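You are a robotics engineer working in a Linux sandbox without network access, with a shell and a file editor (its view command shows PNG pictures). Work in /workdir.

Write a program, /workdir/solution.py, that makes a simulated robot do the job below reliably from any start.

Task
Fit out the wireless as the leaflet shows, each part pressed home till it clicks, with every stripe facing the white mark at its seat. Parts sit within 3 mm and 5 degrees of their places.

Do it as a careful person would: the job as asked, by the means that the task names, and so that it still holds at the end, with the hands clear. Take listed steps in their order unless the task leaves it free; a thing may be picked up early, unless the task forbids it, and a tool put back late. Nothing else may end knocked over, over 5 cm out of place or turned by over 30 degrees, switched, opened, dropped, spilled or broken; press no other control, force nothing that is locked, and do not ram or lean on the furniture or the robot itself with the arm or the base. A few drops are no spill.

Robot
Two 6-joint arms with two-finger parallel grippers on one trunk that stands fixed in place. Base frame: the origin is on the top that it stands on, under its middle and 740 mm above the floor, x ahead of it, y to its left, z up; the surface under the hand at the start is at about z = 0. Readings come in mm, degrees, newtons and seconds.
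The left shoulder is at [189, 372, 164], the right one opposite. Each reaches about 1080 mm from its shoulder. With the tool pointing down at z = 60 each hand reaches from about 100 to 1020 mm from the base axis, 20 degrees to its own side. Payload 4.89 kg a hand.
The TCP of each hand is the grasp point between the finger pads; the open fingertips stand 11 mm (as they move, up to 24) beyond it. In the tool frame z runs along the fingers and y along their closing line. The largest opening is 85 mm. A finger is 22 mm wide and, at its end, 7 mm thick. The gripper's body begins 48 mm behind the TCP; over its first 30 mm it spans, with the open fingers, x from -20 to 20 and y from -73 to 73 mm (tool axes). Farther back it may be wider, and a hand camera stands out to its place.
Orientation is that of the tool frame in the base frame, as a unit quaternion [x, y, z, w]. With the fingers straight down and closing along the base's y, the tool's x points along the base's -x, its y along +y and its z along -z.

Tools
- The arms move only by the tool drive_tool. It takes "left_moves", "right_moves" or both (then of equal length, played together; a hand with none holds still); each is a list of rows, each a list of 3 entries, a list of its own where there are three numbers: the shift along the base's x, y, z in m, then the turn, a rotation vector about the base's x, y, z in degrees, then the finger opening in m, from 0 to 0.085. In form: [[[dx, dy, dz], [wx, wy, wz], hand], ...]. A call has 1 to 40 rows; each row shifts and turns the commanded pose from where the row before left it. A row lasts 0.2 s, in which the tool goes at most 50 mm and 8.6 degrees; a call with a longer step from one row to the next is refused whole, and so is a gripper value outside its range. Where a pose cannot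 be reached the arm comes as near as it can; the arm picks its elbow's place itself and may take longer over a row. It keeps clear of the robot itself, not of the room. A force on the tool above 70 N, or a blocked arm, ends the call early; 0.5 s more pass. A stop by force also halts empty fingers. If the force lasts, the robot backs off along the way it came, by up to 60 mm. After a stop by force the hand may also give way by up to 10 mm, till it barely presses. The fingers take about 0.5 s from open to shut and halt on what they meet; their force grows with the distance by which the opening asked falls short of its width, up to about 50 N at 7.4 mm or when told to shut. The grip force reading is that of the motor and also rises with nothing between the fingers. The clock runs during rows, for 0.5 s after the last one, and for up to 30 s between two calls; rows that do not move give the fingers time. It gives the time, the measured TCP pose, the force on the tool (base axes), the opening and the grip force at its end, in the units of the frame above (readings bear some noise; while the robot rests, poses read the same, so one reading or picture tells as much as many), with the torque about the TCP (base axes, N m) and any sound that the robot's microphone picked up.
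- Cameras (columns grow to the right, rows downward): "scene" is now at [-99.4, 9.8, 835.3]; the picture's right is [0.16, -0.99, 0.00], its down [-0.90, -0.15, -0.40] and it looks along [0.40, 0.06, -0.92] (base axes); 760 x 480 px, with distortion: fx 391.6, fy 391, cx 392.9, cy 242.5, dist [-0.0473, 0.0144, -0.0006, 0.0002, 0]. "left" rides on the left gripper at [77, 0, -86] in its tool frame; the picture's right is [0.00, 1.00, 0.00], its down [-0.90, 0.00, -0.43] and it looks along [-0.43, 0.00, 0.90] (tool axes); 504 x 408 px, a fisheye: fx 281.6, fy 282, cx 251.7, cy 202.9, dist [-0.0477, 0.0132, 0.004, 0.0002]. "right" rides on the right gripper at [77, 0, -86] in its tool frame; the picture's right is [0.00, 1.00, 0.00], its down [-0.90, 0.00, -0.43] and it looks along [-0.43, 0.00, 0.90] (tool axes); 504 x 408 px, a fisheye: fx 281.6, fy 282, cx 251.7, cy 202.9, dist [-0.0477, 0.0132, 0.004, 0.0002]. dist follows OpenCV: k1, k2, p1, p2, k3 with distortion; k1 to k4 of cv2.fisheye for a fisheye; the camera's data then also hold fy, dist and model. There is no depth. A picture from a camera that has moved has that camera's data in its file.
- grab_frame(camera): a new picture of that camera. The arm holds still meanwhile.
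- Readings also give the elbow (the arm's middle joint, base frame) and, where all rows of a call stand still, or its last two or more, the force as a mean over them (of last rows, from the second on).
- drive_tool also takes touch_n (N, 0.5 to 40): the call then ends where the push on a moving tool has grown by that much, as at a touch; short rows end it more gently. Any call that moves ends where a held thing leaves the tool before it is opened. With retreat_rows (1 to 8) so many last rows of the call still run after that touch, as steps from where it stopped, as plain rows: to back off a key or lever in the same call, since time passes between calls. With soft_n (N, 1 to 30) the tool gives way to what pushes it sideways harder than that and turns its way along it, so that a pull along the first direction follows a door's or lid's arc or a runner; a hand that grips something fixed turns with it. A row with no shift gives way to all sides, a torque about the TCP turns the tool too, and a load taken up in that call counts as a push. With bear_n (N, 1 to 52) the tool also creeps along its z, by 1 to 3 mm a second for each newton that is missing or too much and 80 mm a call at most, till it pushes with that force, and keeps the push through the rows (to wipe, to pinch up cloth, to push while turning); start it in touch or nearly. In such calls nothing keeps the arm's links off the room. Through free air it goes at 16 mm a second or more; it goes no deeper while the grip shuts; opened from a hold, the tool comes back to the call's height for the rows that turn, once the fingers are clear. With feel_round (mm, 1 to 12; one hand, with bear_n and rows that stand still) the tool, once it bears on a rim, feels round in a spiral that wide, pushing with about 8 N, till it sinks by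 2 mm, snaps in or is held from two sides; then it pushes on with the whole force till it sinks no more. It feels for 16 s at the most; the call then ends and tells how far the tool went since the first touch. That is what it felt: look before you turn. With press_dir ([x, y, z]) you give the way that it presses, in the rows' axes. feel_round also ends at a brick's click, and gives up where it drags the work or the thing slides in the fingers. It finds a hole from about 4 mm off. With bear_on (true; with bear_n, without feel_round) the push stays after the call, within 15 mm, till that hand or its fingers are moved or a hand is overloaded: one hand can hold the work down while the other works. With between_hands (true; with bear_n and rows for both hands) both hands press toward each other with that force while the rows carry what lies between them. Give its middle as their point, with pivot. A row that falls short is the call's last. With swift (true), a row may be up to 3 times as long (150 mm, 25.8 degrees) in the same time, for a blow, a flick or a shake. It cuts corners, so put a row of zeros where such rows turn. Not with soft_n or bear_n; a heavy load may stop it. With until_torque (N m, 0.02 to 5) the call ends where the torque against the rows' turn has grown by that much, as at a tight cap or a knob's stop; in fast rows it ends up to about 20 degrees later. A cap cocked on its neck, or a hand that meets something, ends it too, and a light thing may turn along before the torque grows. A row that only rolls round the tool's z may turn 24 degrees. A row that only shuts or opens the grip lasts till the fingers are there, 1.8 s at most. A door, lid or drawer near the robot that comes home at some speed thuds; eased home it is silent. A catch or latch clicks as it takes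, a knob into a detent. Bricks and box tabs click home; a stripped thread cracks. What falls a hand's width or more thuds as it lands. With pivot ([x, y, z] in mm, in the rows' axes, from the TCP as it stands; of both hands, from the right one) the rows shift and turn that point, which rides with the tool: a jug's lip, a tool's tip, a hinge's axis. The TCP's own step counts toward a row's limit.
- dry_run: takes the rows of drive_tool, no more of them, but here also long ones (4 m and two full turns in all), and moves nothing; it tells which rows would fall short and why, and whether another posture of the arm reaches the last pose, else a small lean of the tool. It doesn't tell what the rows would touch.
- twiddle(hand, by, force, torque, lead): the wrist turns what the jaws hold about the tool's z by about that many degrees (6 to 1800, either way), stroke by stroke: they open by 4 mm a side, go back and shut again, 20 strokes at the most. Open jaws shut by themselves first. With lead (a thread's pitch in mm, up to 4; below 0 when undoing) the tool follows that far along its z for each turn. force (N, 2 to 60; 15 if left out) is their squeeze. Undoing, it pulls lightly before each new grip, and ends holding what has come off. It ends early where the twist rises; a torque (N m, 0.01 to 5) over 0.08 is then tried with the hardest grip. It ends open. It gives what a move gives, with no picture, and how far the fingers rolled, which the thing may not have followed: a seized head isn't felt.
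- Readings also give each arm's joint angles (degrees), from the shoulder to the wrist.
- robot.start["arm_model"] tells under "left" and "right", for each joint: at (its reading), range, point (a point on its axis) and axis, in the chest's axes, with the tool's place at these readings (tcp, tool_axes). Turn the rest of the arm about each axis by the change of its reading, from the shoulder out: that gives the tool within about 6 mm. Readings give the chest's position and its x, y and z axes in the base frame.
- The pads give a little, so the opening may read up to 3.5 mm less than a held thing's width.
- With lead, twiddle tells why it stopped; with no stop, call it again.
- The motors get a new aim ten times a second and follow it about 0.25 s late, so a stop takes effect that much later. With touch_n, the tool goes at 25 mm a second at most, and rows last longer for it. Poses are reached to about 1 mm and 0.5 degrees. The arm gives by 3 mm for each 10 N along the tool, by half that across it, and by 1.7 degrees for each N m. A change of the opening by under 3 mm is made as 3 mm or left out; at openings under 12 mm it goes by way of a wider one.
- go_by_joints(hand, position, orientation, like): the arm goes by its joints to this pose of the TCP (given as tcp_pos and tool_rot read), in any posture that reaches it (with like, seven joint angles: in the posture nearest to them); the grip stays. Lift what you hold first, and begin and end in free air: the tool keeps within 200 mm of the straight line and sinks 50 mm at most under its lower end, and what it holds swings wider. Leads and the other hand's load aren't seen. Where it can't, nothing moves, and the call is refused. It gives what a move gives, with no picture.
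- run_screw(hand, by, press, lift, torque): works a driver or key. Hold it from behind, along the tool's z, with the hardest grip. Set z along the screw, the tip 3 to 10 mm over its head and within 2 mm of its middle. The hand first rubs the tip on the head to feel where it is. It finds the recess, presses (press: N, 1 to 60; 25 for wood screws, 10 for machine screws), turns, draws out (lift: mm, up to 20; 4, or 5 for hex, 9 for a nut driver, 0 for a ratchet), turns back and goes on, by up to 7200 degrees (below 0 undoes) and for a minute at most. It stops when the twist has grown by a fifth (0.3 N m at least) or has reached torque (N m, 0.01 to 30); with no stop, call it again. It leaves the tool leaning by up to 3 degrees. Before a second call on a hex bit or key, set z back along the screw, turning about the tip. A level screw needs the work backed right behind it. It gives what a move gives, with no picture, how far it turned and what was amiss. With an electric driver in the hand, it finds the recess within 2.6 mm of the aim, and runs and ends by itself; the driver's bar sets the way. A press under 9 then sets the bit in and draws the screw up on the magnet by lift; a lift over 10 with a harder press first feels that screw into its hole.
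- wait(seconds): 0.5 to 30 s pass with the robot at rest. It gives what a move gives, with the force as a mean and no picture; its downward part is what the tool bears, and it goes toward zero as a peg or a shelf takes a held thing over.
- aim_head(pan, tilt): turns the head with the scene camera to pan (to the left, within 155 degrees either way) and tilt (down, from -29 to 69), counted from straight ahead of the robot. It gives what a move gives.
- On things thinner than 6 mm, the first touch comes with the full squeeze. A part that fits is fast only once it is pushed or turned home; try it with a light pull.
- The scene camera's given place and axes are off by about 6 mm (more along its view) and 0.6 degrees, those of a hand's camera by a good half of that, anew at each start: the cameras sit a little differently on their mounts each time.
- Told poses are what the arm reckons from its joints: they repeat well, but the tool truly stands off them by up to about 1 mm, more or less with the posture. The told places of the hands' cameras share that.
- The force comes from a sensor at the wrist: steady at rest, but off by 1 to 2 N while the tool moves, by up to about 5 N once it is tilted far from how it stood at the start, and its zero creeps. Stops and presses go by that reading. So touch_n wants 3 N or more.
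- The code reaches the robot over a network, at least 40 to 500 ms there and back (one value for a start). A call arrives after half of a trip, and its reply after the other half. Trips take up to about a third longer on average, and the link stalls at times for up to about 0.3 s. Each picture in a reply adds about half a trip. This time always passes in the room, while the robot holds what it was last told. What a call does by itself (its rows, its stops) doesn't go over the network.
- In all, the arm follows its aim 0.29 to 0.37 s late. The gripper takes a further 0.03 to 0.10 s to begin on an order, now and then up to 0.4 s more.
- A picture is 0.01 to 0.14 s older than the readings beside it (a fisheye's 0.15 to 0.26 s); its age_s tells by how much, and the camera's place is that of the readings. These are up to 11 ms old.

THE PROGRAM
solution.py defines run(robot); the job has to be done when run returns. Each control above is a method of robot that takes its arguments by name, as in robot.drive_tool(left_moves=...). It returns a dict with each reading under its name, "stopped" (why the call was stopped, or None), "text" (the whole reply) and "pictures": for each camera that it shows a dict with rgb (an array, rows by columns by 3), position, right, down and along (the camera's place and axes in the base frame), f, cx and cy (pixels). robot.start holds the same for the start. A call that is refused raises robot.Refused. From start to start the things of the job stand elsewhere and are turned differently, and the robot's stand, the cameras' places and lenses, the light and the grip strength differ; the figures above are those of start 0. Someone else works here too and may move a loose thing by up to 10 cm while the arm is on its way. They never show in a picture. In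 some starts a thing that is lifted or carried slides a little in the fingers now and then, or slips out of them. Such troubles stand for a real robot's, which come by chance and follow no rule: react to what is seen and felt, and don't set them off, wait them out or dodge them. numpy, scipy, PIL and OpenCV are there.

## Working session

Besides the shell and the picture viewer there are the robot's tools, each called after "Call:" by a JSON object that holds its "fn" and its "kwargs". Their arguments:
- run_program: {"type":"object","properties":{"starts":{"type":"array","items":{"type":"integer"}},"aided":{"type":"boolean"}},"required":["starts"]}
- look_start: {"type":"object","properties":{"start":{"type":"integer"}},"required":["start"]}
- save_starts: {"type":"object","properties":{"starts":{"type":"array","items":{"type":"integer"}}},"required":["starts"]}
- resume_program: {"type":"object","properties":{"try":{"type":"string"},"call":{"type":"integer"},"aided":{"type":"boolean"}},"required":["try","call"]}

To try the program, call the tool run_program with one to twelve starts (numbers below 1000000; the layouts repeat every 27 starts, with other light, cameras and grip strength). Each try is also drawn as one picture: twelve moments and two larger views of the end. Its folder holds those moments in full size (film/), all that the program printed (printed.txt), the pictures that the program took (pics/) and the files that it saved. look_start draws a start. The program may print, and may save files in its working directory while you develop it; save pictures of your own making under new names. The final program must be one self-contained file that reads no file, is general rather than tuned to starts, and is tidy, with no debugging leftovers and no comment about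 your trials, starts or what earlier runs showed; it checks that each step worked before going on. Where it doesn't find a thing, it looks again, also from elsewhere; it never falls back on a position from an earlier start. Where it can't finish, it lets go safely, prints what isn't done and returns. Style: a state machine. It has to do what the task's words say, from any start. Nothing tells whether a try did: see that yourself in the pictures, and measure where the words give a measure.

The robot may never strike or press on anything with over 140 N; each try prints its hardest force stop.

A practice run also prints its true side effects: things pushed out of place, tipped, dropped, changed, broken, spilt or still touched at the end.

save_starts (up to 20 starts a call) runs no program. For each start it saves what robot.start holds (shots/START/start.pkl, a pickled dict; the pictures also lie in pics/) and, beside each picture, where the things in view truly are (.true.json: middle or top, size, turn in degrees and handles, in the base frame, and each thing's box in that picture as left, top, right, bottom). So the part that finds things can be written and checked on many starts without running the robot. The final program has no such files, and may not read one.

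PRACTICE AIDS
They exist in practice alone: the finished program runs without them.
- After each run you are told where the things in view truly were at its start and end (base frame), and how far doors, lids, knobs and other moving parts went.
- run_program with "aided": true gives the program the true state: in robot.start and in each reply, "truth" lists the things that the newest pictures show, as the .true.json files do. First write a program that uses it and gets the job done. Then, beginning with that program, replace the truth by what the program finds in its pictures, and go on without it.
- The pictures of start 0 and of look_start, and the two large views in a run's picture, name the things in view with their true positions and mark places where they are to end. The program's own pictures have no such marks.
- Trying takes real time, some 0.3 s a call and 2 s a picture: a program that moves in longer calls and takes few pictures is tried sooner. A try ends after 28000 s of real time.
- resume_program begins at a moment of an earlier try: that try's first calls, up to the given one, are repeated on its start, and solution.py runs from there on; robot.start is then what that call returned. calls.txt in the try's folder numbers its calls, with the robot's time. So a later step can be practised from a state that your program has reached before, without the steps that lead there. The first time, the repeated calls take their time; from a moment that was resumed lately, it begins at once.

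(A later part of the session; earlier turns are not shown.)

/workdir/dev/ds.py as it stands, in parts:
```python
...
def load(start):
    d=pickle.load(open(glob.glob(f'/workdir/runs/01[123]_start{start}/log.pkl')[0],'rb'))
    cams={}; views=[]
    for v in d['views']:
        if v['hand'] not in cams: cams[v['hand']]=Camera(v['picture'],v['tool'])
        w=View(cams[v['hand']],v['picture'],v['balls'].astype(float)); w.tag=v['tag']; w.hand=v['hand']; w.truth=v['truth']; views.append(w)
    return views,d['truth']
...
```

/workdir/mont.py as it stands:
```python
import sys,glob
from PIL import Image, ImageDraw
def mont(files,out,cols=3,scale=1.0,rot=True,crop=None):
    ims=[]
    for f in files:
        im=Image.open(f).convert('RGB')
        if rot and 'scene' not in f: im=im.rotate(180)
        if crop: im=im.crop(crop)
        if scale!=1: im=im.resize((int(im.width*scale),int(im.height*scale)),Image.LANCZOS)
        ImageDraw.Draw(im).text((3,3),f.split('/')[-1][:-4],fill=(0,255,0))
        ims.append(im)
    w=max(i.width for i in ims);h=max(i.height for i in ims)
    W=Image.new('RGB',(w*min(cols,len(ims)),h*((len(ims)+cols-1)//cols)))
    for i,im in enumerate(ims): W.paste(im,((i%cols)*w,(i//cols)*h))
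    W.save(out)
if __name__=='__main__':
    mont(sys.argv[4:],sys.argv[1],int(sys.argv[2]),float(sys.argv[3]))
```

```bash
cd /workdir; sed -n 1,3p runs/047_start193/calls.txt | cut -c1-300; wc -l runs/047_start193/calls.txt; awk 'NR>190 && NR<300' runs/047_start193/calls.txt | cut -c1-200
```

```text
1 1.5 s drive_tool
2 3.0 s drive_tool
3 3.1 s grab_frame
748 runs/047_start193/calls.txt
191 379.1 s drive_tool
192 382.2 s drive_tool
193 383.5 s drive_tool
194 385.0 s drive_tool
195 386.5 s drive_tool
196 387.9 s drive_tool
197 392.7 s drive_tool
198 395.0 s drive_tool
199 395.1 s grab_frame
200 398.2 s drive_tool
201 398.3 s grab_frame
202 401.3 s drive_tool
203 401.4 s grab_frame
204 405.6 s drive_tool
205 405.7 s grab_frame
206 409.0 s drive_tool
207 415.5 s drive_tool
208 415.7 s grab_frame
209 421.3 s drive_tool
210 422.2 s drive_tool
211 422.3 s grab_frame
212 423.7 s drive_tool
213 425.7 s drive_tool
214 427.1 s drive_tool
215 428.6 s drive_tool
216 433.4 s drive_tool
217 436.1 s drive_tool
218 439.9 s drive_tool
219 442.0 s drive_tool
220 443.3 s drive_tool
221 444.6 s drive_tool
222 445.9 s drive_tool
223 447.2 s drive_tool
224 448.8 s drive_tool
225 450.1 s drive_tool
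226 453.8 s drive_tool
227 453.9 s grab_frame
228 462.1 s drive_tool
229 478.9 s drive_tool
230 483.2 s drive_tool
231 487.9 s drive_tool
232 488.1 s grab_frame
233 509.1 s drive_tool
234 514.1 s drive_tool
235 518.6 s drive_tool
236 518.8 s grab_frame
237 534.9 s drive_tool
238 536.0 s drive_tool
239 538.3 s drive_tool
240 539.4 s drive_tool
241 541.0 s drive_tool
242 553.6 s drive_tool
243 557.2 s drive_tool
244 561.7 s drive_tool
245 561.9 s grab_frame
246 580.5 s drive_tool
247 581.9 s drive_tool
248 583.0 s drive_tool
249 585.8 s drive_tool
250 586.9 s drive_tool
251 588.4 s drive_tool
252 605.2 s drive_tool
253 608.1 s drive_tool
254 611.0 s drive_tool
255 611.1 s grab_frame
256 611.4 s grab_frame
257 611.6 s grab_frame
258 615.0 s drive_tool
259 615.1 s grab_frame
260 617.8 s drive_tool
261 617.9 s grab_frame
262 620.3 s drive_tool
263 620.4 s grab_frame
264 624.6 s drive_tool
265 624.8 s grab_frame
266 630.0 s drive_tool
267 630.1 s grab_frame
268 634.6 s drive_tool
269 634.7 s grab_frame
270 637.7 s drive_tool
271 637.9 s grab_frame
272 640.5 s drive_tool
273 640.6 s grab_frame
274 642.4 s drive_tool
275 642.6 s grab_frame
276 645.2 s drive_tool
277 645.3 s grab_frame
278 648.1 s drive_tool
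279 648.3 s grab_frame
280 650.3 s drive_tool
281 650.5 s grab_frame
282 667.2 s drive_tool
283 667.3 s grab_frame
284 672.0 s drive_tool
285 672.1 s grab_frame
286 676.5 s drive_tool
287 676.6 s grab_frame
288 680.6 s drive_tool
289 686.4 s drive_tool
290 699.6 s drive_tool
291 704.0 s drive_tool
292 710.3 s drive_tool
293 710.4 s grab_frame
294 727.1 s drive_tool
295 728.2 s drive_tool
296 730.8 s drive_tool
297 731.9 s drive_tool
298 733.4 s drive_tool
299 735.6 s drive_tool
```

View /workdir/runs/047_start193/film.png

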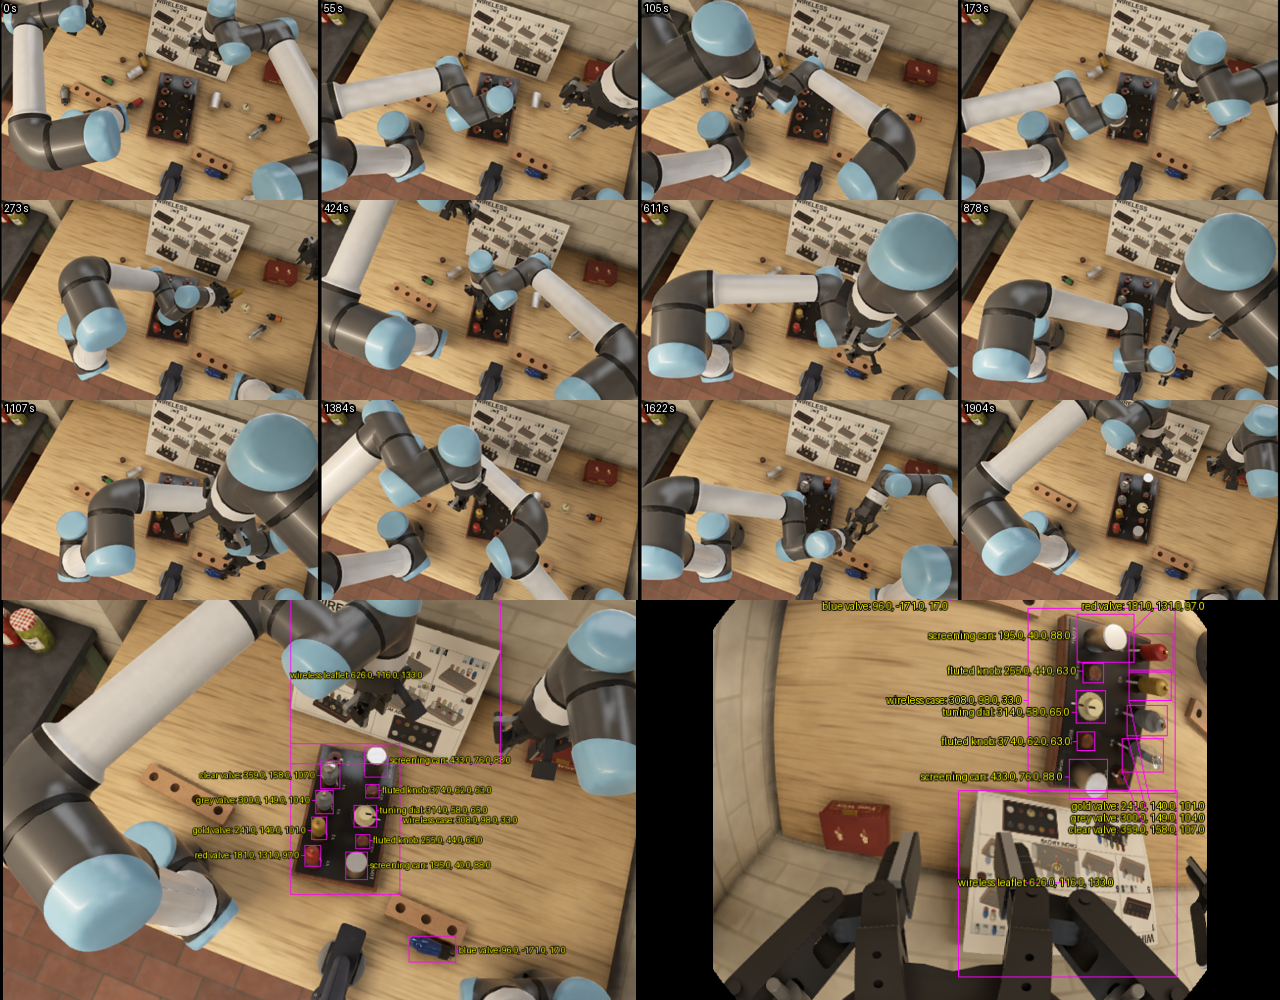

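```bash
cd /workdir && ls runs/047_start193/pics | grep png | tr '\n' ' ' | cut -c1-2500; echo; cat dev/rl.py; cat src/j_grips.py
```

```text
000_left.png 000_right.png 000_scene.png 003_left.png 004_right.png 007_right.png 009_right.png 012_left.png 014_left.png 017_right.png 019_right.png 022_right.png 026_right.png 028_left.png 032_left.png 037_left.png 040_left.png 044_right.png 046_right.png 051_right.png 057_right.png 064_right.png 069_right.png 070_left.png 081_right.png 083_right.png 086_right.png 088_right.png 092_left.png 095_left.png 116_right.png 120_left.png 127_left.png 132_left.png 133_right.png 143_left.png 145_left.png 148_left.png 150_left.png 154_right.png 155_left.png 168_left.png 169_right.png 179_left.png 181_left.png 183_left.png 186_left.png 189_right.png 193_right.png 210_right.png 214_left.png 220_left.png 224_left.png 225_right.png 235_left.png 237_left.png 240_left.png 242_left.png 245_right.png 248_right.png 266_right.png 272_left.png 277_right.png 287_left.png 298_left.png 300_left.png 301_right.png 303_left.png 305_left.png 307_left.png 309_right.png 311_right.png 313_left.png 315_right.png 317_left.png 319_right.png 322_right.png 324_right.png 326_right.png 328_right.png 330_right.png 332_right.png 339_left.png 347_left.png 349_left.png 352_left.png 354_left.png 356_left.png 359_left.png 361_left.png 364_right.png 368_left.png 376_left.png 385_right.png 391_left.png 392_right.png 394_right.png 396_right.png 398_left.png 400_right.png 403_left.png 405_right.png 407_left.png 409_right.png 411_right.png 413_right.png 415_right.png 417_right.png 419_right.png 423_right.png 425_right.png 428_left.png 430_left.png 432_left.png 435_left.png 438_left.png 444_left.png 452_left.png 459_left.png 463_left.png 472_left.png 478_left.png 482_left.png 483_right.png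 493_left.png 495_left.png 497_left.png 499_left.png 502_right.png 505_right.png 521_right.png 526_right.png 532_right.png 536_right.png 537_left.png 546_right.png 548_right.png 550_right.png 552_right.png 555_left.png 558_left.png 574_left.png 578_left.png 584_left.png 588_left.png 589_right.png 598_left.png 600_left.png 602_left.png 604_left.png 608_right.png 611_right.png 629_right.png 631_left.png 633_left.png 637_right.png 643_right.png 647_right.png 648_left.png 658_right.png 660_right.png 662_right.png 665_left.png 668_left.png 679_right.png 681_right.png 684_right.png 690_right.png 695_right.png 696_left.png 705_right.png 707_right.png 709_right.png 712_left.png 715_left.png 726_right.png 728_left.png 731_right.png 737_right.png 740_right.png 743_right.png 752_right.png 760_right.png 763_right.png 769_right.png 

"""run-log tools: exec(open('dev/rl.py').read())"""
exec(open('/workdir/dev/ds.py').read())
np.set_printoptions(suppress=True,linewidth=200,precision=2)
KN={k.name:k for k in (RED,GOLD,GREY,BLUE,CLEAR,GREEN,ORANGE,CAN,DIAL,KNOB)}
def rlog(name):
    d=glob.glob(f'/workdir/runs/{name}*')[0] if not name.startswith('/') else name
    L=pickle.load(open(d+'/log.pkl','rb')); pics=sorted(p for p in glob.glob(d+'/pics/*.png') if not p.split('/')[-1].startswith('000'))
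    return L,pics
def rview(L,pics,i):
    e=L[i]; p=dict(e['picture'],rgb=np.array(Image.open(pics[i]).convert('RGB')))
    cam=Camera(p,e['tools'][e['hand']]); cam.correction=[x for x in L if x['hand']==e['hand']][-1]['correction']
    return View(cam,p,e['balls'].astype(float))
def tname(k): return {'can':'screening can','dial':'tuning dial','knob':'fluted knob'}.get(k.name,k.name)
def truth_of(e,kind,near):
    ts=[t for t in e['truth'] or [] if t['name']==tname(kind)]
    return min(ts,key=lambda t:np.linalg.norm(np.array(t['centre'])-near)) if ts else None
def draw(view,kind,pose,z=2,col=(0,255,0),im=None,half=110):
    im=cv2.resize(view.rgb,None,fx=z,fy=z,interpolation=cv2.INTER_CUBIC) if im is None else im
    pts,_=kind.edges(transform(inverse(pose),view.eye))
    for p in view.project(transform(pose,pts)): cv2.circle(im,tuple(int(v) for v in np.round((p+.5)*z-.5)),1 if z>2 else 0,col,-1)
    return im
def crop(im,view,point,half,z):
    c=(view.project(np.array(point,float))*z).astype(int); h=half*z
    im=np.pad(im,((h,h),(h,h),(0,0))); c=np.clip(c,0,np.array(im.shape[1::-1])-2*h); return im[c[1]:c[1]+2*h,c[0]:c[0]+2*h]


# ---------------------------------------------------------------- choosing grips and places

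APPROACH = 70.0  # the straight way along the fingers to a grip
RELEASE = 8.0  # how much the fingers open to let a seated part go
ALL_ROUND = spins(range(0, 360, 6))


@dataclass
class Grip:
    """A way to hold a part: the tool's pose in the part's frame, and the hand's opening on the way there."""
    tool: np.ndarray
    width: float
    opening: float
    cost: float = 0.0


def cross_grip(kind, height, side, flip=False, pitch=0.0, depth=10.0):
    """The fingers come from this side of the part and reach past its axis by depth."""
    width = kind.width_at(height - 10, height + 10)
    tips = frame(Z * height, -heading(side), Z if flip else -Z) @ turn(Y * pitch) @ shift(Z * depth)
    tool = tips @ shift(-Z * fingertip(width))
    return Grip(tool, width, width + 22, 4 * flip + 0.25 * abs(pitch) + 1.6 * (10 - depth))


def top_grip(kind, roll, pitch=0.0):
    """The fingers come from the part's top; a pitch turns the hand about the middle of what they hold."""
    width = kind.width_at(kind.hold - 22, kind.hold + 12)
    tool = frame(Z * (kind.hold - 16), -Z, heading(roll)) @ turn(Y * pitch) @ shift(-Z * (16 + 0.15 * abs(pitch)))
    return Grip(tool, width, width + 20, 0.8 * abs(pitch))


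def foot_height(kind):
    """Where a part is best held crosswise."""
    return 23.0 if kind.plugs else 17.0


@lru_cache(3)
def pick_grips(kind, top_free, balanced=False):
    """The grips for a part that rests on the bench; with top_free, those that leave its top to the other hand.

    They favour its foot; without top_free, or if balanced, its middle.
    """
    if kind.lies:
        best, grips = foot_height(kind) if top_free and not balanced else kind.length / 2, []
        heights = np.arange(foot_height(kind) - 6, kind.hold - 36, 6) if top_free else np.arange(15, kind.hold - 4, 8)
        sides, pitches = (0, -12, 12, -24, 24), (0, -15, 15, -30, 30, -45, 45)
        for height, side, *rest in itertools.product(heights, sides, (False, True), pitches, (10, 5)):
            grips.append(cross_grip(kind, height, side, *rest))
            grips[-1].cost += 0.4 * abs(side) + (0.6 if top_free else 0.15) * abs(height - best)
    else:
        grips = [top_grip(kind, roll, pitch) for roll in range(0, 360, 10) for pitch in (0, -12, 12, -24, 24, -36, 36)]
    return with_openings(grips)


def with_openings(grips):
    """Each of the grips, with the hand opened wide and, for tight places, less so."""
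    spares = [(22, 0, 0), (12, 0, 4), (12, -3, 6), (12, 3, 6), (6, 0, 10)]  # opening beyond the width, offset, cost
    return [Grip(grip.tool @ shift(Y * aside), grip.width, grip.width + spare, grip.cost + cost)
            for grip in grips for spare, aside, cost in spares]


def landings(kind, held):
    """Poses at the origin in which a held part can be set down, the best first; if need be it touches with an edge."""
    for slope in (0, -12, 12, -24, 24, -36, 36) if kind.lies else (0, -15, -30, -42, kind.side_lean - 90):
        poses = kind.resting(0, 0, 0, slope) @ ALL_ROUND
        yield poses[np.argmin((poses @ inverse(held))[:, 2, 2])]


def stray_grips(kind):
    """Grips from one side on a part that may rest in any way: across it or, if it is short, from end to end."""
    heights = [SKIRT / 2] if kind is DIAL else kind.length / 2 + np.array([0, -4, 4])
    for height, *rest in itertools.product(heights, (False, True), range(-90, 91, 15), (10, 5, 2)):
        yield cross_grip(kind, height, 0, *rest)
    for x, depth in itertools.product((Y, -Y), (6, 1, -4)) if not kind.lies else ():
        tool = frame(Z * kind.length / 2, -X, x) @ shift(Z * (depth - fingertip(kind.length)))
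        yield Grip(tool, kind.length, kind.length + 22, 6 - depth)


def from_all_sides(grips):
    return with_openings([replace(grip, tool=spin @ grip.tool) for grip in grips for spin in ALL_ROUND[::3]])


def turning_grips(part):
    """The grips on a toppled part with which the hand can set it down turned toward its usual rest."""
    kind, grips = part.kind, []
    for grip in stray_grips(kind):
        for landing in landings(kind, inverse(grip.tool)):
            tool, left = landing @ grip.tool, kind.askew(landing)
            lowest = bounds(place_balls(tool, hand_balls(grip.width)))[0][0, 2]
            if left < kind.askew(part.pose) - 40 and lowest > 1.5 and angle_between(tool[:3, 2], -Z) < 50:
                grips.append(replace(grip, cost=grip.cost + left))
                break
    return from_all_sides(grips)


@lru_cache(1)
def freeing_grips(kind):
    """Grips that only serve to bring a part out of a tight place."""
    return from_all_sides(stray_grips(kind))


def plan_pick(arms, bench, part, grips, useful=None, least_gap=2.0, favoured=None):
    """The arm and the grip that take a resting part best, or None; useful(arm, grip) may rule some out."""
    tools = part.pose @ np.array([grip.tool for grip in grips])
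    solids = bench.solids(but=[part])
    floor, others, own = solids[:1], solids[1:], part.kind.solids(part.pose)
    options = [(arm, arm.reach(tools, APPROACH)) for arm in arms]
    costs = [grip.cost - 4 * (grip is favoured) for grip in grips]
    costs = np.concatenate([arm.travel_cost(q) / 100 + costs for arm, q in options])
    order = np.argsort(costs)[:np.isfinite(costs).sum()]
    best_cost, best = np.inf, None
    for begin in range(0, len(order), 200):
        batch = order[begin:begin + 200]
        if costs[batch[0]] > best_cost:
            break
        chosen = batch % len(grips)
        opened = np.array([hand_balls(grips[i].opening) for i in chosen])
        shut = np.array([hand_balls(grips[i].width) for i in chosen])
        for balls in (opened, shut):
            balls[..., :3] = balls[..., :3] @ tools[chosen, :3, :3].transpose(0, 2, 1) + tools[chosen, None, :3, 3]
        gap = np.minimum(solid_gap(opened, others, 12.0), solid_gap(opened, own, 12.0) + 4)
        good = (gap > least_gap) & (solid_gap(shut, floor) > 1.5)
        for i, (arm, q) in enumerate(options):
            tried = good & (batch // len(grips) == i)
            if tried.any():
                good[tried] = arm.spare_room(arm.balls(q[chosen[tried]], hand_balls(0)), solids) > 0
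        total = np.where(good, costs[batch] + 0.5 * np.maximum(9 - gap, 0) ** 2, np.inf)
        for k in np.argsort(total):
            if total[k] >= best_cost:
                break
            (arm, _), grip = options[batch[k] // len(grips)], grips[chosen[k]]
            way = arm.reach(tools[chosen[k]] @ np.array([shift(-Z * back) for back in (0, 12, 30, APPROACH)]))
            hand = hand_balls(grip.opening)
            if arm.fits(way, solids, min(least_gap, 1.0), hand).all():
                cost = total[k] + max(12 - arm.room_to_robot(arm.balls(way, hand)).min(), 0)
                if cost < best_cost and (not useful or useful(arm, grip)):
                    best_cost, best = cost, (arm, grip)
    return best


def seat_costs(arm, bench, tools, width, hover, least_gap):
    """The cost of each of the tool poses over a seat; infinite where the arm can't come down to it from the hover."""
    solids, hand = bench.solids(), hand_balls(width + RELEASE)
    q = [arm.reach(shift(Z * height) @ tools) for height in (0, hover / 3, hover)]
    good = np.abs(q[0] - q[2]).max(1) < 60
    for postures in q:
        good[good] = ~np.isnan(postures[good, 0])
        if good.any():
            good[good] = arm.fits(postures[good], solids, least_gap, hand)
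    costs = np.full(len(tools), np.inf)
    if good.any():
        gap = solid_gap(place_balls(tools[good], hand), solids, 15.0)
        costs[good] = arm.travel_cost(q[2][good]) + 60 * (15 - gap)
    return costs


def meeting_poses(bench, upper):
    """Poses in mid-air for a part whose top leans toward the upper arm, and what speaks against each."""
    places = np.array(list(itertools.product((230, 310, 390), range(-300, 301, 100), (120, 180, 250))), float)
    places = places[solid_gap(np.insert(places, 3, 0, 1)[:, None], bench.solids(), 99.0) > 65]
    axes = np.concatenate([-leaning(lean, upper.side * np.array([50, 70, 90, 115, 140])) for lean in (30, 45, 60)])
    turns = (np.array([frame(0 * Z, axis) for axis in axes])[:, None] @ spins(range(0, 360, 20))).reshape(-1, 4, 4)
    poses = np.tile(turns, (len(places), 1, 1))
    poses[:, :3, 3] = np.repeat(places, len(turns), 0)
    over_case = case_solids(bench.case)[0].distance(poses[:, :3, 3] * [1, 1, 0]) < 50
    return poses, 2 * poses[:, 2, 3] + 500 * over_case + 5 * np.abs(angle_between(poses[:, :3, 2], Z) - 45)


def plan_pass(giver, bench, held, grips, upper):
    """Ways to pass a part on: its pose in mid-air and the taker's grip, the best first."""
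    taker, solids = giver.other, bench.solids()
    giving = place_balls(inverse(held), np.concatenate([hand_balls(giver.width), hand_balls(giver.width + 22)]))
    backs = np.array([shift(-Z * back) for back in (0, 20, 45)])
    gaps = [ball_gap(place_balls(grip.tool @ backs, hand_balls(grip.opening)), giving).min() for grip in grips]
    grips = [(grip, 30 * grip.cost + 60 * max(12 - gap, 0)) for grip, gap in zip(grips, gaps) if gap > 3]
    if not grips:
        return
    poses, costs = meeting_poses(bench, upper)
    tools = poses @ inverse(held)
    q = giver.reach(tools, APPROACH)
    keep = ~np.isnan(q[:, 0]) & (tools[:, 2, 2] < -0.4)
    poses, q, costs = poses[keep], q[keep], costs[keep] + giver.travel_cost(q[keep])
    taking = np.concatenate([taker.reach(poses @ grip.tool, APPROACH) for grip, _ in grips])
    total = np.concatenate([costs + cost for _, cost in grips]) + taker.travel_cost(taking)
    total[np.concatenate([poses @ grip.tool for grip, _ in grips])[:, 2, 2] > -0.4] = np.inf
    hand, apart = hand_balls(grips[0][0].opening), ARMS_GAP + max(giver.caution, taker.caution)

    def test(batch):
        gives, takes = q[batch % len(q)], taking[batch]
        good = giver.fits(gives, solids, TRANSIT_GAP) & taker.fits(takes, solids, TRANSIT_GAP, hand)
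        if good.any():
            a, b = giver.balls(gives[good]), taker.balls(takes[good], hand)
            backed = [arm.reach(tool_poses(arm.hand, at[good]) @ shift(-Z * APPROACH))
                      for arm, at in ((giver, gives), (taker, takes))]
            good[good] = ((np.minimum(ball_gap(a[:, :ALL_LINKS], b), ball_gap(a, b[:, :ALL_LINKS])) > apart)
                          & giver.fits(backed[0], solids, 15) & taker.fits(backed[1], solids, 15, hand))
        return good

    for i in in_order(total, test, 4000):
        yield poses[i % len(q)], grips[i // len(q)][0]


def free_places(bench, old_place):
    """Upright poses on the most open stretches of wood, turned all ways; not at the old place or by a shoulder."""
    places = np.insert(grid(np.arange(200, 481, 35), np.arange(-450, 451, 35), 20).reshape(-1, 1, 3), 3, 0, 2)
    room = solid_gap(places, bench.solids()[1:] + [cylinder(shift(old_place), -200, 200, 1)], 110.0)
    costs = 0.05 * np.abs(places[:, 0, 1]) - room - 0.5 * solid_gap(places, TRUNK, 220.0)
    return np.array([upright([x, y, 0], yaw) for x, y, *_ in places[np.argsort(costs)[:12], 0]
                     for yaw in range(0, 360, 30)])


def plan_resting(arm, bench, kind, held, old_place):
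    """Poses on free wood where the arm can lay a part down, the best first; if toppled, with its top to the robot."""
    places, solids, hand = free_places(bench, old_place), bench.solids(), hand_balls(arm.width + 16)
    for landing in landings(kind, held):
        poses = places @ landing
        tools = poses @ inverse(held)
        q, backed = arm.reach(tools, APPROACH), arm.reach(tools @ shift(-Z * APPROACH))
        gaps = solid_gap(place_balls(tools, np.concatenate([hand, arm.load])), solids[1:], 50.0)
        q[gaps < 10] = np.nan
        costs = arm.travel_cost(q) - 40 * gaps + 3000 * (kind.askew(landing) > TOPPLED) * poses[:, 0, 2]
        for i in in_order(costs, lambda k: arm.fits(q[k], solids, 1.0, hand) & arm.fits(backed[k], solids, 10, hand)):
            yield poses[i]
```

```bash
cd /workdir && cat src/i_bench.py; python3 dev/summ.py 044 2>/dev/null | grep -A14 "start166" | cut -c1-200
```

```text
# ---------------------------------------------------------------- the bench

WHOLE_BENCH, WITHIN_REACH = (-45, 790, -900, 900), (-45, 700, -900, 900)
WORLD = np.eye(4)
RACK_TOP = 22.0
TOPPLED = 40.0  # by how many degrees a part leans otherwise than usual, if it counts as toppled
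BACK_BESIDE = 490.0  # how far ahead the arms may go beside the bench, where nothing is known of the room


def rack(count):
    """A rack with so many holes; its frame stands at one of the middle ones."""
    holes = (np.arange(count) - 1) * 60.0
    inside, rims, spare = (np.concatenate([ring(radius, 6, (x, 0)) for x in xs]) for radius, xs in
                           ((6, holes), (15, holes), (4, [holes[0] - 60, holes[-1] + 60])))
    top = border(count * 30 - 8, 20) + [holes.mean(), 0]
    pattern = [(inside, DARK, 1.0), (rims, DARK, -0.8), (spare, DARK, -0.2), (top, "rack", 0.2), (top, WOODEN, 0.1)]
    return Fixture(pattern, RACK_TOP, np.arange(0, 180, 4.0),
                   lambda pose: [box(pose, [holes.mean(), 0, RACK_TOP / 2], [count * 60 - 5, 50, RACK_TOP])])


def leaflet_solids(pose):
    board = pose @ shift([0, -96, 0]) @ turn(X * -27)
    return [box(board, [0, 48, 150], [424, 100, 300]), box(pose, [0, 0, 0], [424, 196, 12])]


@dataclass(eq=False)
class Fixture:
    """A thing on the bench that is to be left alone."""
    pattern: list
    height: float  # at which it is mapped
    yaws: np.ndarray
    solids: callable


LEAFLET = Fixture([(patch((-200, 200), (-90, -50), 13), PALE + " black", 0.3),
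                   (patch((-205, 205), (-93, -93), 10), PALE, 0.5), (patch((-205, 205), (-108, -102), 6), PALE, -0.5),
                   (np.concatenate([patch((x, x), (-92, -72)) for x in (-204, 204)]), PALE, 0.3),
                   (np.concatenate([patch((x, x), (-92, -72)) for x in (-222, 222)]), WOODEN, 0.3)],
                  2.0, np.arange(-130, -49, 4.0), leaflet_solids)
COFFER = Fixture([(patch((-62, 62), (-37, 37), 12), "red brown", 1.0), (border(80, 55), "red", -0.6)],
                 55.0, np.arange(0, 180, 10.0), lambda pose: [box(pose, [0, 0, 35], [160, 110, 70])])
RACKS = [rack(4), rack(3)]
FIXTURES = [[LEAFLET], [COFFER], RACKS]


def case_solids(pose):
    return ([box(pose, [0, 0, PLATE / 2], [318, 188, PLATE])]
            + [cylinder(pose @ shift([x, y, 0]), PLATE, SOCKET_TOP, 19) for x, y in SOCKETS]
            + [cylinder(pose @ shift([x, y, 0]), PLATE, 66, 5) for x, y in SHAFTS])


@dataclass(eq=False)
class Part:
    kind: Kind
    pose: np.ndarray = None  # where it was last seen to rest; None while it is held or lost
    seat: np.ndarray = None  # its pose in the case's frame, once it is seated
    mouth_known: bool = False  # whether the foot of a can's pose is surely its open end

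    @property
    def middle(self):
        return self.kind.middle(self.pose)

    @property
    def mouth_unknown(self):
        return self.kind is CAN and not self.mouth_known

    @property
    def toppled(self):
        return self.pose is not None and self.kind.askew(self.pose) > TOPPLED

    @property
    def astray(self):
        """Whether it has toppled, or rests on some other thing."""
        if self.pose is None:
            return False
        usual = self.kind.resting(*self.kind.place_of(self.pose))
        return self.kind.askew(self.pose) > 15 or self.middle[2] > self.kind.middle(usual)[2] + 5

    def distance(self, point):
        return 150.0 if self.pose is None else np.linalg.norm(self.middle - point)

    def seen_at(self, pose):
        self.mouth_known &= self.distance(self.kind.middle(pose)) < 25
        turned = self.mouth_known and pose[:3, 2] @ self.pose[:3, 2] < 0
        self.pose = self.kind.end_for_end(pose) if turned else pose

    def shows_in(self, view, least=FAINTLY):
        """Whether the view shows it where it was last seen."""
        return fit_and_score(self.kind, [(view, WORLD)], self.pose, (2, 2, 2, 3, 3))[0] > least


class Bench:
    """What is known of the bench and the things on it."""

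    def __init__(self):
        self.right, self.left, self.back = -540.0, 540.0, 680.0
        self.edges = (self.right, self.left)
        self.unexplored = [box(WORLD, [670, 0, 135], [400, 3000, 270]), box(WORLD, [0, 0, 0], [3000, 3000, 140])]
        self.case, self.fixtures, self.parts, self.beyond = None, {}, [], []

    def make_room_for(self, balls):
        """Widens the room so that it holds these balls, which are known to stand free."""
        low, high = bounds(balls)
        self.right, self.left = min(self.right, low[1] - 16), max(self.left, high[1] + 16)
        self.back = max(self.back, high[0] + 16)

    def tall_things(self):
        """The boxes that may hide a part."""
        case = [] if self.case is None else case_solids(self.case)[:1]
        return case + [thing.solids(pose)[0] for thing, pose in self.fixtures.items() if thing not in RACKS]

    def things(self, but=()):
        solids = [] if self.case is None else case_solids(self.case)
        for thing, pose in self.fixtures.items():
            solids += thing.solids(pose)
        for part in self.parts:
            pose = part.pose if part.seat is None else self.case @ part.seat
            if pose is not None and part not in but:
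                solids += part.kind.solids(pose)
        return solids

    def walls(self):
        """The bench's top first, then the bounds of the room."""
        centres = [[0, 0, -2000], [0, self.right - 2000, 0], [0, self.left + 2000, 0], [self.back + 2000, 0, 0]]
        centres += [[BACK_BESIDE + 2000, edge + 2000 * np.sign(edge), 0] for edge in self.edges]
        return [box(WORLD, centre, [4000] * 3) for centre in centres]

    def solids(self, but=()):
        return self.walls() + self.unexplored + self.things(but)

    def find_edges(self, chart):
        """Widens the room to the sides as far as the chart shows the wooden top."""
        front = (chart.cells[0, :, 0] > 150) & (chart.cells[0, :, 0] < 520)
        seen = chart.seen[:, front].sum(1)
        wooden = chart.layer("wood rack")[:, front].sum(1) / np.maximum(seen, 1)
        gain = np.cumsum(np.where(seen > 10, wooden - 0.45, -0.2))
        ys = chart.cells[:, 0, 1]
        right, left = ys[np.argmin(np.where(ys < 0, gain, np.inf))], ys[np.argmax(np.where(ys > 0, gain, -np.inf))]
        self.edges = (min(self.edges[0], right + 10), max(self.edges[1], left - 10))
        self.right, self.left = min(self.right, self.edges[0]), max(self.left, self.edges[1])
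        self.beyond = [box(WORLD, [0, y, 0], [4000, 2000, 1000]) for y in (right - 985, left + 985)]

    def find_fixtures(self, views, things):
        """Finds the things in their order; the racks, which look alike, in the order that fits both best."""
        self.fixtures = {}
        for alike in things:
            chart = Map(views, alike[0].height, WHOLE_BENCH, 4, self.tall_things())
            if alike == [LEAFLET]:
                self.find_edges(chart)
            else:
                chart.erase(self.things() + self.beyond, 1.0)
            tries = [list(locate(copy.deepcopy(chart), order)) for order in itertools.permutations(alike)]
            for _, thing, pose in max(tries, key=lambda found: sum(each[0] for each in found)):
                self.fixtures[thing] = pose

    def find_parts(self, views, area, wanted, blank=()):
        """Sets the poses of those of the wanted parts that the views show, the plainest first, and returns them."""
        wanted, found = [part for part in wanted if not part.astray], []
        chart = Map(views, 18.0, area, 2.5, self.tall_things())
        chart.erase(self.things(but=wanted) + TRUNK + self.beyond + list(blank), 1.0)

        def look_for(kind):
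            hints = [part.pose for part in wanted if part.kind is kind and part.pose is not None]
            return search(kind, chart, views, hints)

        best = {kind: look_for(kind) for kind in {part.kind for part in wanted}}
        while wanted:
            kind = max(best, key=lambda kind: best[kind][0] * (1.0 if kind.lies else 0.6))
            score, pose = best.pop(kind)
            middle = kind.middle(pose)
            part = min((part for part in wanted if part.kind is kind), key=lambda part: part.distance(middle))
            wanted.remove(part)
            if score > (0.7 if part.distance(middle) < 25 or part.pose is None else 0.95):
                part.seen_at(pose)
                found.append(part)
                chart.erase([cylinder(pose, 0, kind.length, kind.radius)], 3.0)
            for other in {part.kind for part in wanted}:
                if other is kind or np.linalg.norm(other.middle(best[other][1]) - middle) < 75:
                    best[other] = look_for(other)
        return found

    def loose_parts(self):
        return [part for part in self.parts if part.seat is None]

    def find_parts_near(self, view, point, reach=150.0, blank=()):
        wanted = [part for part in self.loose_parts() if part.distance(point) <= reach]
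        wanted = [part for part in wanted if part.pose is None or part.distance(point) < 5 or view.shows(part.middle)]
        strays = [part for part in wanted if part.astray and part.shows_in(view)]
        return strays + self.find_parts([view], area_round(point, reach), wanted, blank)


def area_round(point, reach):
    return point[0] - reach, min(point[0] + reach, WITHIN_REACH[1]), point[1] - reach, point[1] + reach


def locate(chart, things):
    """The score, the thing and its pose for each of the things that the chart shows; each is then erased from it."""
    for thing in things:
        score, (x, y, yaw) = chart.best(thing.pattern, 8 if thing in RACKS else 12, thing.yaws)
        if score > 0.5:
            pose = upright([x, y, 0], yaw)
            chart.erase(thing.solids(pose), 1.0)
            yield score, thing, pose


def search(kind, chart, views, hints):
    """The best score for this kind of part, by its colours and its outline, and the pose that has it.

    The hints are poses at which such a part was seen before.
    """
    def judge(guess, trust, colour_score=None):
        near = best_views(views, transform(guess, [0 * Z, Z * kind.length]), 2)
        pose, share = fit_resting(kind, near, guess)
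        if colour_score is None:
            colour_score = chart.scores(kind.pattern, np.array([kind.place_of(pose)]))[0]
        score = colour_score + trust * share * (colour_score > 0.15)
        if kind in (GREY, CLEAR) and shows_anode(near[0], pose) != (kind is CLEAR):
            score -= 0.5
        if kind is KNOB:
            score -= 1 - share  # a rack's hole has its colour, but not its outline
        if kind is DIAL:
            pose, contrast = dial_turned(near[0], pose)
            score += min(contrast, 0.4) - 0.15
        return score, pose

    yaws = np.arange(0, 360, 12.0) if kind.lies or kind.striped else np.array([0, 15.0])
    fits, tried = [judge(hint, 0.8) for hint in hints], []
    while len(tried) < 3:
        score, place = chart.best(kind.pattern, 7, yaws, but=tried)
        fits.append(judge(kind.resting(*place), 0.5, score) if score > 0.3 else (score, kind.resting(*place)))
        tried.append(place)
        if score + 0.4 < max(fit[0] for fit in fits) or score < 0.45:
            break
    return max(fits, key=lambda fit: fit[0])


def best_views(views, points, count):
    """The views that show the points best: from near by and from above."""
    def flaw(view):
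        sight = view.eye - points.mean(0)
        return np.linalg.norm(sight) + 4 * angle_between(sight, Z) + 1000 * np.mean(~view.shows(points))

    return sorted(views, key=flaw)[:count]
== 044_start166
red va #17 s h18.0 h18.0 felt 5.9 [ 0.1 -2.4] K-0.4 F36.3 i-0.4 T+0
gold v #28 s PASS_BACK s h1.9 K-7.7 F33.6 i0.5 T+0
grey v #47 s h2.8 K0.4 F29. i-0.2 T+0
blue v #58 s h13.6 h1.2 K0.7 F29.8 i-2.8 T-1
clear  #69 s h2.2 K0.8 F30.1 i0.5 T-1
green  #80 s h3.1 K-1.1 F36.6 i0.5 T+0
orange #91 s h4.0 K-1.3 F21.8 i0.9 T+0
can    #103 h1.3 F17.1 i0.0 T+151
can    #114 h2.9 F27.9 i0.0 T-49
dial   #125 h1.3 sk 2.5 [-0.4 -0.2 5.5] a-5.4 a-0.1 F31.8 i0.4 T+0
knob   #132 h8.9 h-0.0 F20.1 i0.0 T+138
knob   #137 h0.8 F18.5 i0.0 T-61
       #142 |#142 probe 160 6| |#142 wrist z 140.8 sum 162 [ -14.   35.  127.  215.  140. -121.] None []| |#142 wrist z 130.1 sum 163 [ -14.   37.  126.  217.  140. -121.] None []| |#142 wrist z 120.2
== 044_start167
```

```bash
cd /workdir && python3 - <<'E'
import json,glob
import numpy as np
for n in ['266_right','272_left','277_right','287_left','298_left','339_left','347_left','349_left','368_left','376_left','385_right','391_left']:
    p=json.load(open(f'runs/047_start193/pics/{n}.json')); print(n,p['position'],np.round(p['along'],2),np.round(p['right'],2), {k:v for k,v in p.items() if k in('time','age_s')})
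E
cd runs/047_start193/pics && python3 /workdir/mont.py /workdir/v/a.png 3 1 272_left.png 277_right.png 287_left.png 339_left.png 368_left.png 376_left.png; grep -n -B1 -A8 "blue" /workdir/runs/044_start166/trace.txt | head -40
```

```text
266_right [367.4, 21.7, 209.4] [-0.24  0.83 -0.5 ] [-0.81  0.12  0.58] {'age_s': 0.186}
272_left [97.5, -227.0, 190.3] [-0.02  0.47 -0.88] [-1.   -0.05  0.  ] {'age_s': 0.26}
277_right [90.7, -131.1, 210.2] [ 0.   -0.03 -1.  ] [-1.   -0.04  0.  ] {'age_s': 0.195}
287_left [94.2, -227.8, 189.9] [-0.02  0.47 -0.88] [-1.   -0.04  0.  ] {'age_s': 0.255}
298_left [95.8, -170.4, 340.1] [ 0.2   0.15 -0.97] [-0.59  0.81  0.  ] {'age_s': 0.243}
339_left [95.9, -229.3, 189.3] [-0.03  0.48 -0.88] [-1.   -0.05  0.  ] {'age_s': 0.242}
347_left [95.3, -170.9, 340.3] [ 0.02  0.25 -0.97] [-0.99  0.11  0.  ] {'age_s': 0.246}
349_left [175.8, -30.4, 290.5] [-0.15 -0.67 -0.73] [ 0.83  0.31 -0.46] {'age_s': 0.238}
368_left [95.5, -269.3, 161.9] [-0.03  0.68 -0.73] [-1.   -0.03  0.01] {'age_s': 0.255}
376_left [92.0, -178.4, 205.7] [-0.01  0.22 -0.98] [-1.   -0.03 -0.  ] {'age_s': 0.233}
385_right [91.4, -128.1, 208.5] [-0.   -0.05 -1.  ] [-1.   -0.04  0.  ] {'age_s': 0.204}
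391_left [-153.6, 102.7, 559.5] [ 0.19  0.38 -0.9 ] [-0.9   0.45 -0.  ] {'age_s': 0.246}
118-[507s cpu32 #58] plan_ahead 
119:[507s cpu32 #58] next_step blue valve
120-[507s cpu32 #58] approach 
121-[518s cpu33 #59] grasp 
122-  refit 0.91
123-[528s cpu34 #60] pass_to_top 
124-  refit 0.76
125-[551s cpu34 #62] measure 
126-  sight 0.9
127-  sight 0.96
--
149-[615s cpu36 #68] inspect 
150:inspect blue valve 0.89 [ 1.  -0.1  0.3] -2.8
151-   TRUTH [ 0.6 -0.2  0. ] yaw -1.0 tilt 0
152-[621s cpu36 #69] plan_ahead 
153-[621s cpu36 #69] next_step clear valve
154-[621s cpu36 #69] approach 
155-[627s cpu38 #70] grasp 
156-  refit 0.71
157-[638s cpu38 #71] pass_to_top 
158-  refit 0.61
```

View /workdir/v/a.png

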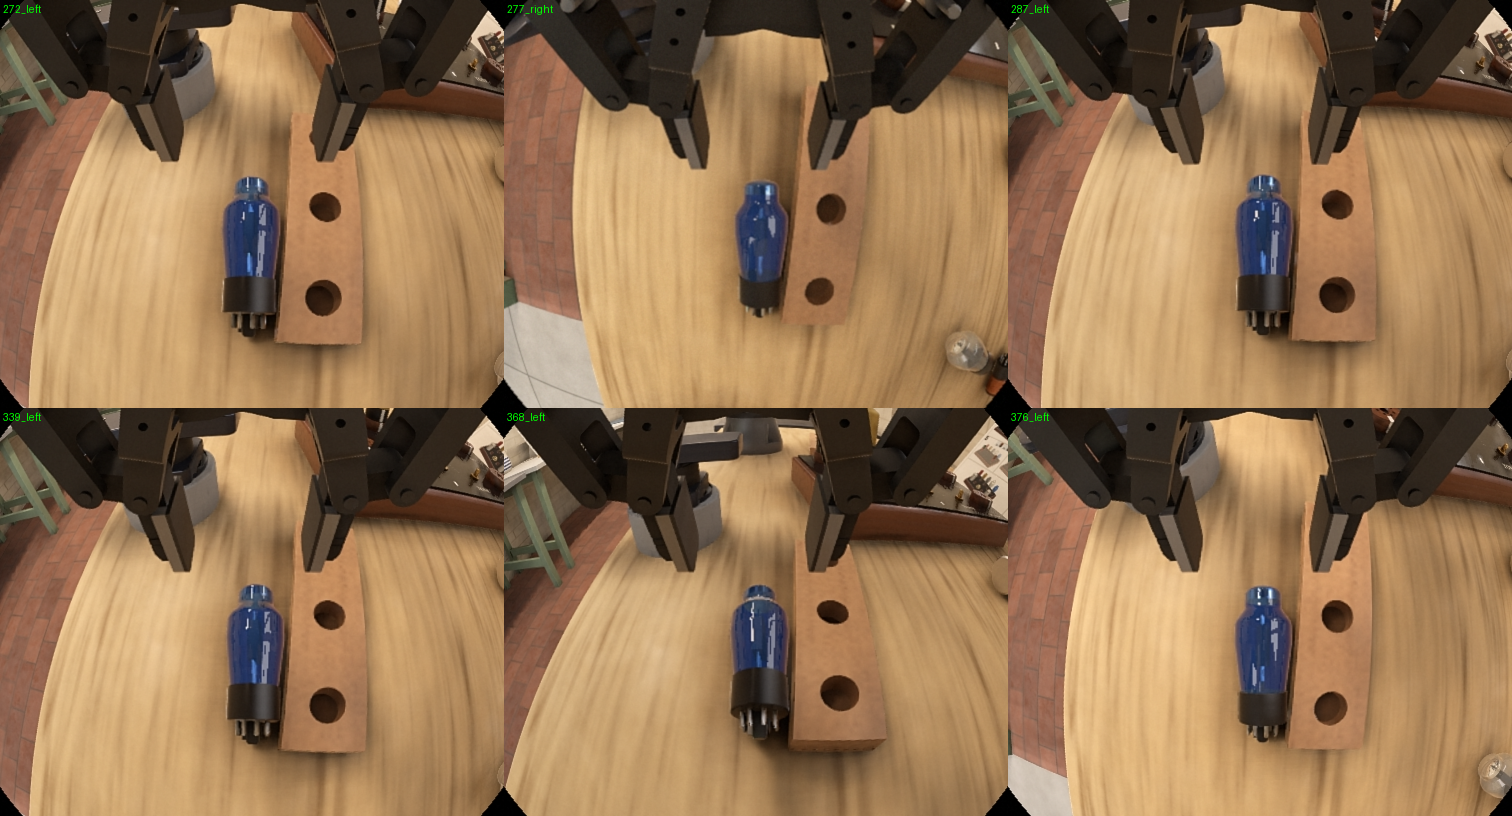

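```bash
cd /workdir && python3 - <<'E'
import pickle,glob,json
for st in (4,31,58,85,112,139,166):
    for d in glob.glob(f'runs/*_start{st}'):
        try: L=pickle.load(open(d+'/log.pkl','rb'))
        except Exception as e: print(d,'no log'); continue
        if not isinstance(L,list): continue
        seen={}
        for e in L:
            for t in e.get('truth') or []:
                if t['name'] in('blue valve','short valve rack','wireless case'):
                    k=(t['name'],tuple(t['centre']),t['yaw'])
                    seen.setdefault(k,e['state'])
        print(d,list(seen)[:7])
for f in glob.glob('shots/4/**/*.true.json',recursive=True):
    print(f,[(t['name'],t['centre'],t['yaw']) for t in json.load(open(f)) if 'blue' in t['name'] or 'short' in t['name'] or 'case' in t['name']] if isinstance(json.load(open(f)),list) else list(json.load(open(f))))
E
```

```text
runs/043_start4 [('wireless case', (308.0, 97.0, 33.0), 9.0), ('blue valve', (96.0, -171.0, 17.0), -158.0), ('short valve rack', (143.0, -139.0, 11.0), -94.0)]
runs/018_start4 [('wireless case', (308.0, 97.0, 33.0), 9.0), ('blue valve', (96.0, -171.0, 17.0), -158.0), ('short valve rack', (143.0, -139.0, 11.0), -94.0), ('blue valve', (69.0, -174.0, 77.0), -168.0), ('short valve rack', (146.0, -140.0, 11.0), -94.0), ('blue valve', (334.0, -129.0, 217.0), -170.0), ('blue valve', (334.0, -129.0, 216.0), 165.0)]
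runs/025_start58 [('wireless case', (308.0, 97.0, 33.0), 9.0), ('blue valve', (96.0, -171.0, 17.0), -158.0), ('short valve rack', (143.0, -139.0, 11.0), -94.0), ('wireless case', (308.0, 98.0, 33.0), 9.0)]
runs/029_start85 [('wireless case', (308.0, 97.0, 33.0), 9.0), ('blue valve', (96.0, -171.0, 17.0), -158.0), ('short valve rack', (143.0, -139.0, 11.0), -94.0), ('blue valve', (69.0, -174.0, 78.0), -167.0), ('short valve rack', (144.0, -139.0, 11.0), -93.0), ('blue valve', (413.0, -127.0, 156.0), -170.0), ('blue valve', (413.0, -126.0, 156.0), -143.0)]
runs/032_start112 [('wireless case', (308.0, 97.0, 33.0), 9.0), ('blue valve', (96.0, -171.0, 17.0), -158.0), ('short valve rack', (143.0, -139.0, 11.0), -94.0), ('wireless case', (308.0, 98.0, 33.0), 9.0), ('blue valve', (70.0, -174.0, 76.0), -179.0), ('short valve rack', (144.0, -140.0, 11.0), -93.0), ('blue valve', (415.0, -129.0, 158.0), -169.0)]
runs/037_start139 no log
runs/044_start166 [('wireless case', (308.0, 97.0, 33.0), 9.0), ('blue valve', (96.0, -171.0, 17.0), -158.0), ('short valve rack', (143.0, -139.0, 11.0), -94.0), ('blue valve', (69.0, -174.0, 76.0), -174.0), ('short valve rack', (145.0, -139.0, 11.0), -94.0), ('blue valve', (413.0, -128.0, 156.0), -171.0), ('blue valve', (413.0, -127.0, 155.0), -143.0)]
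shots/4/pics/000_scene.true.json ['time_s', 'things']
shots/4/pics/000_right.true.json ['time_s', 'things']
shots/4/pics/000_left.true.json ['time_s', 'things']
```

Call:
{"fn": "save_starts", "kwargs": {"starts": [193,166]}}

```text
shots/193: start.pkl, pics/000_scene.true.json, pics/000_right.true.json, pics/000_left.true.json
shots/166: start.pkl, pics/000_scene.true.json, pics/000_right.true.json, pics/000_left.true.json
```

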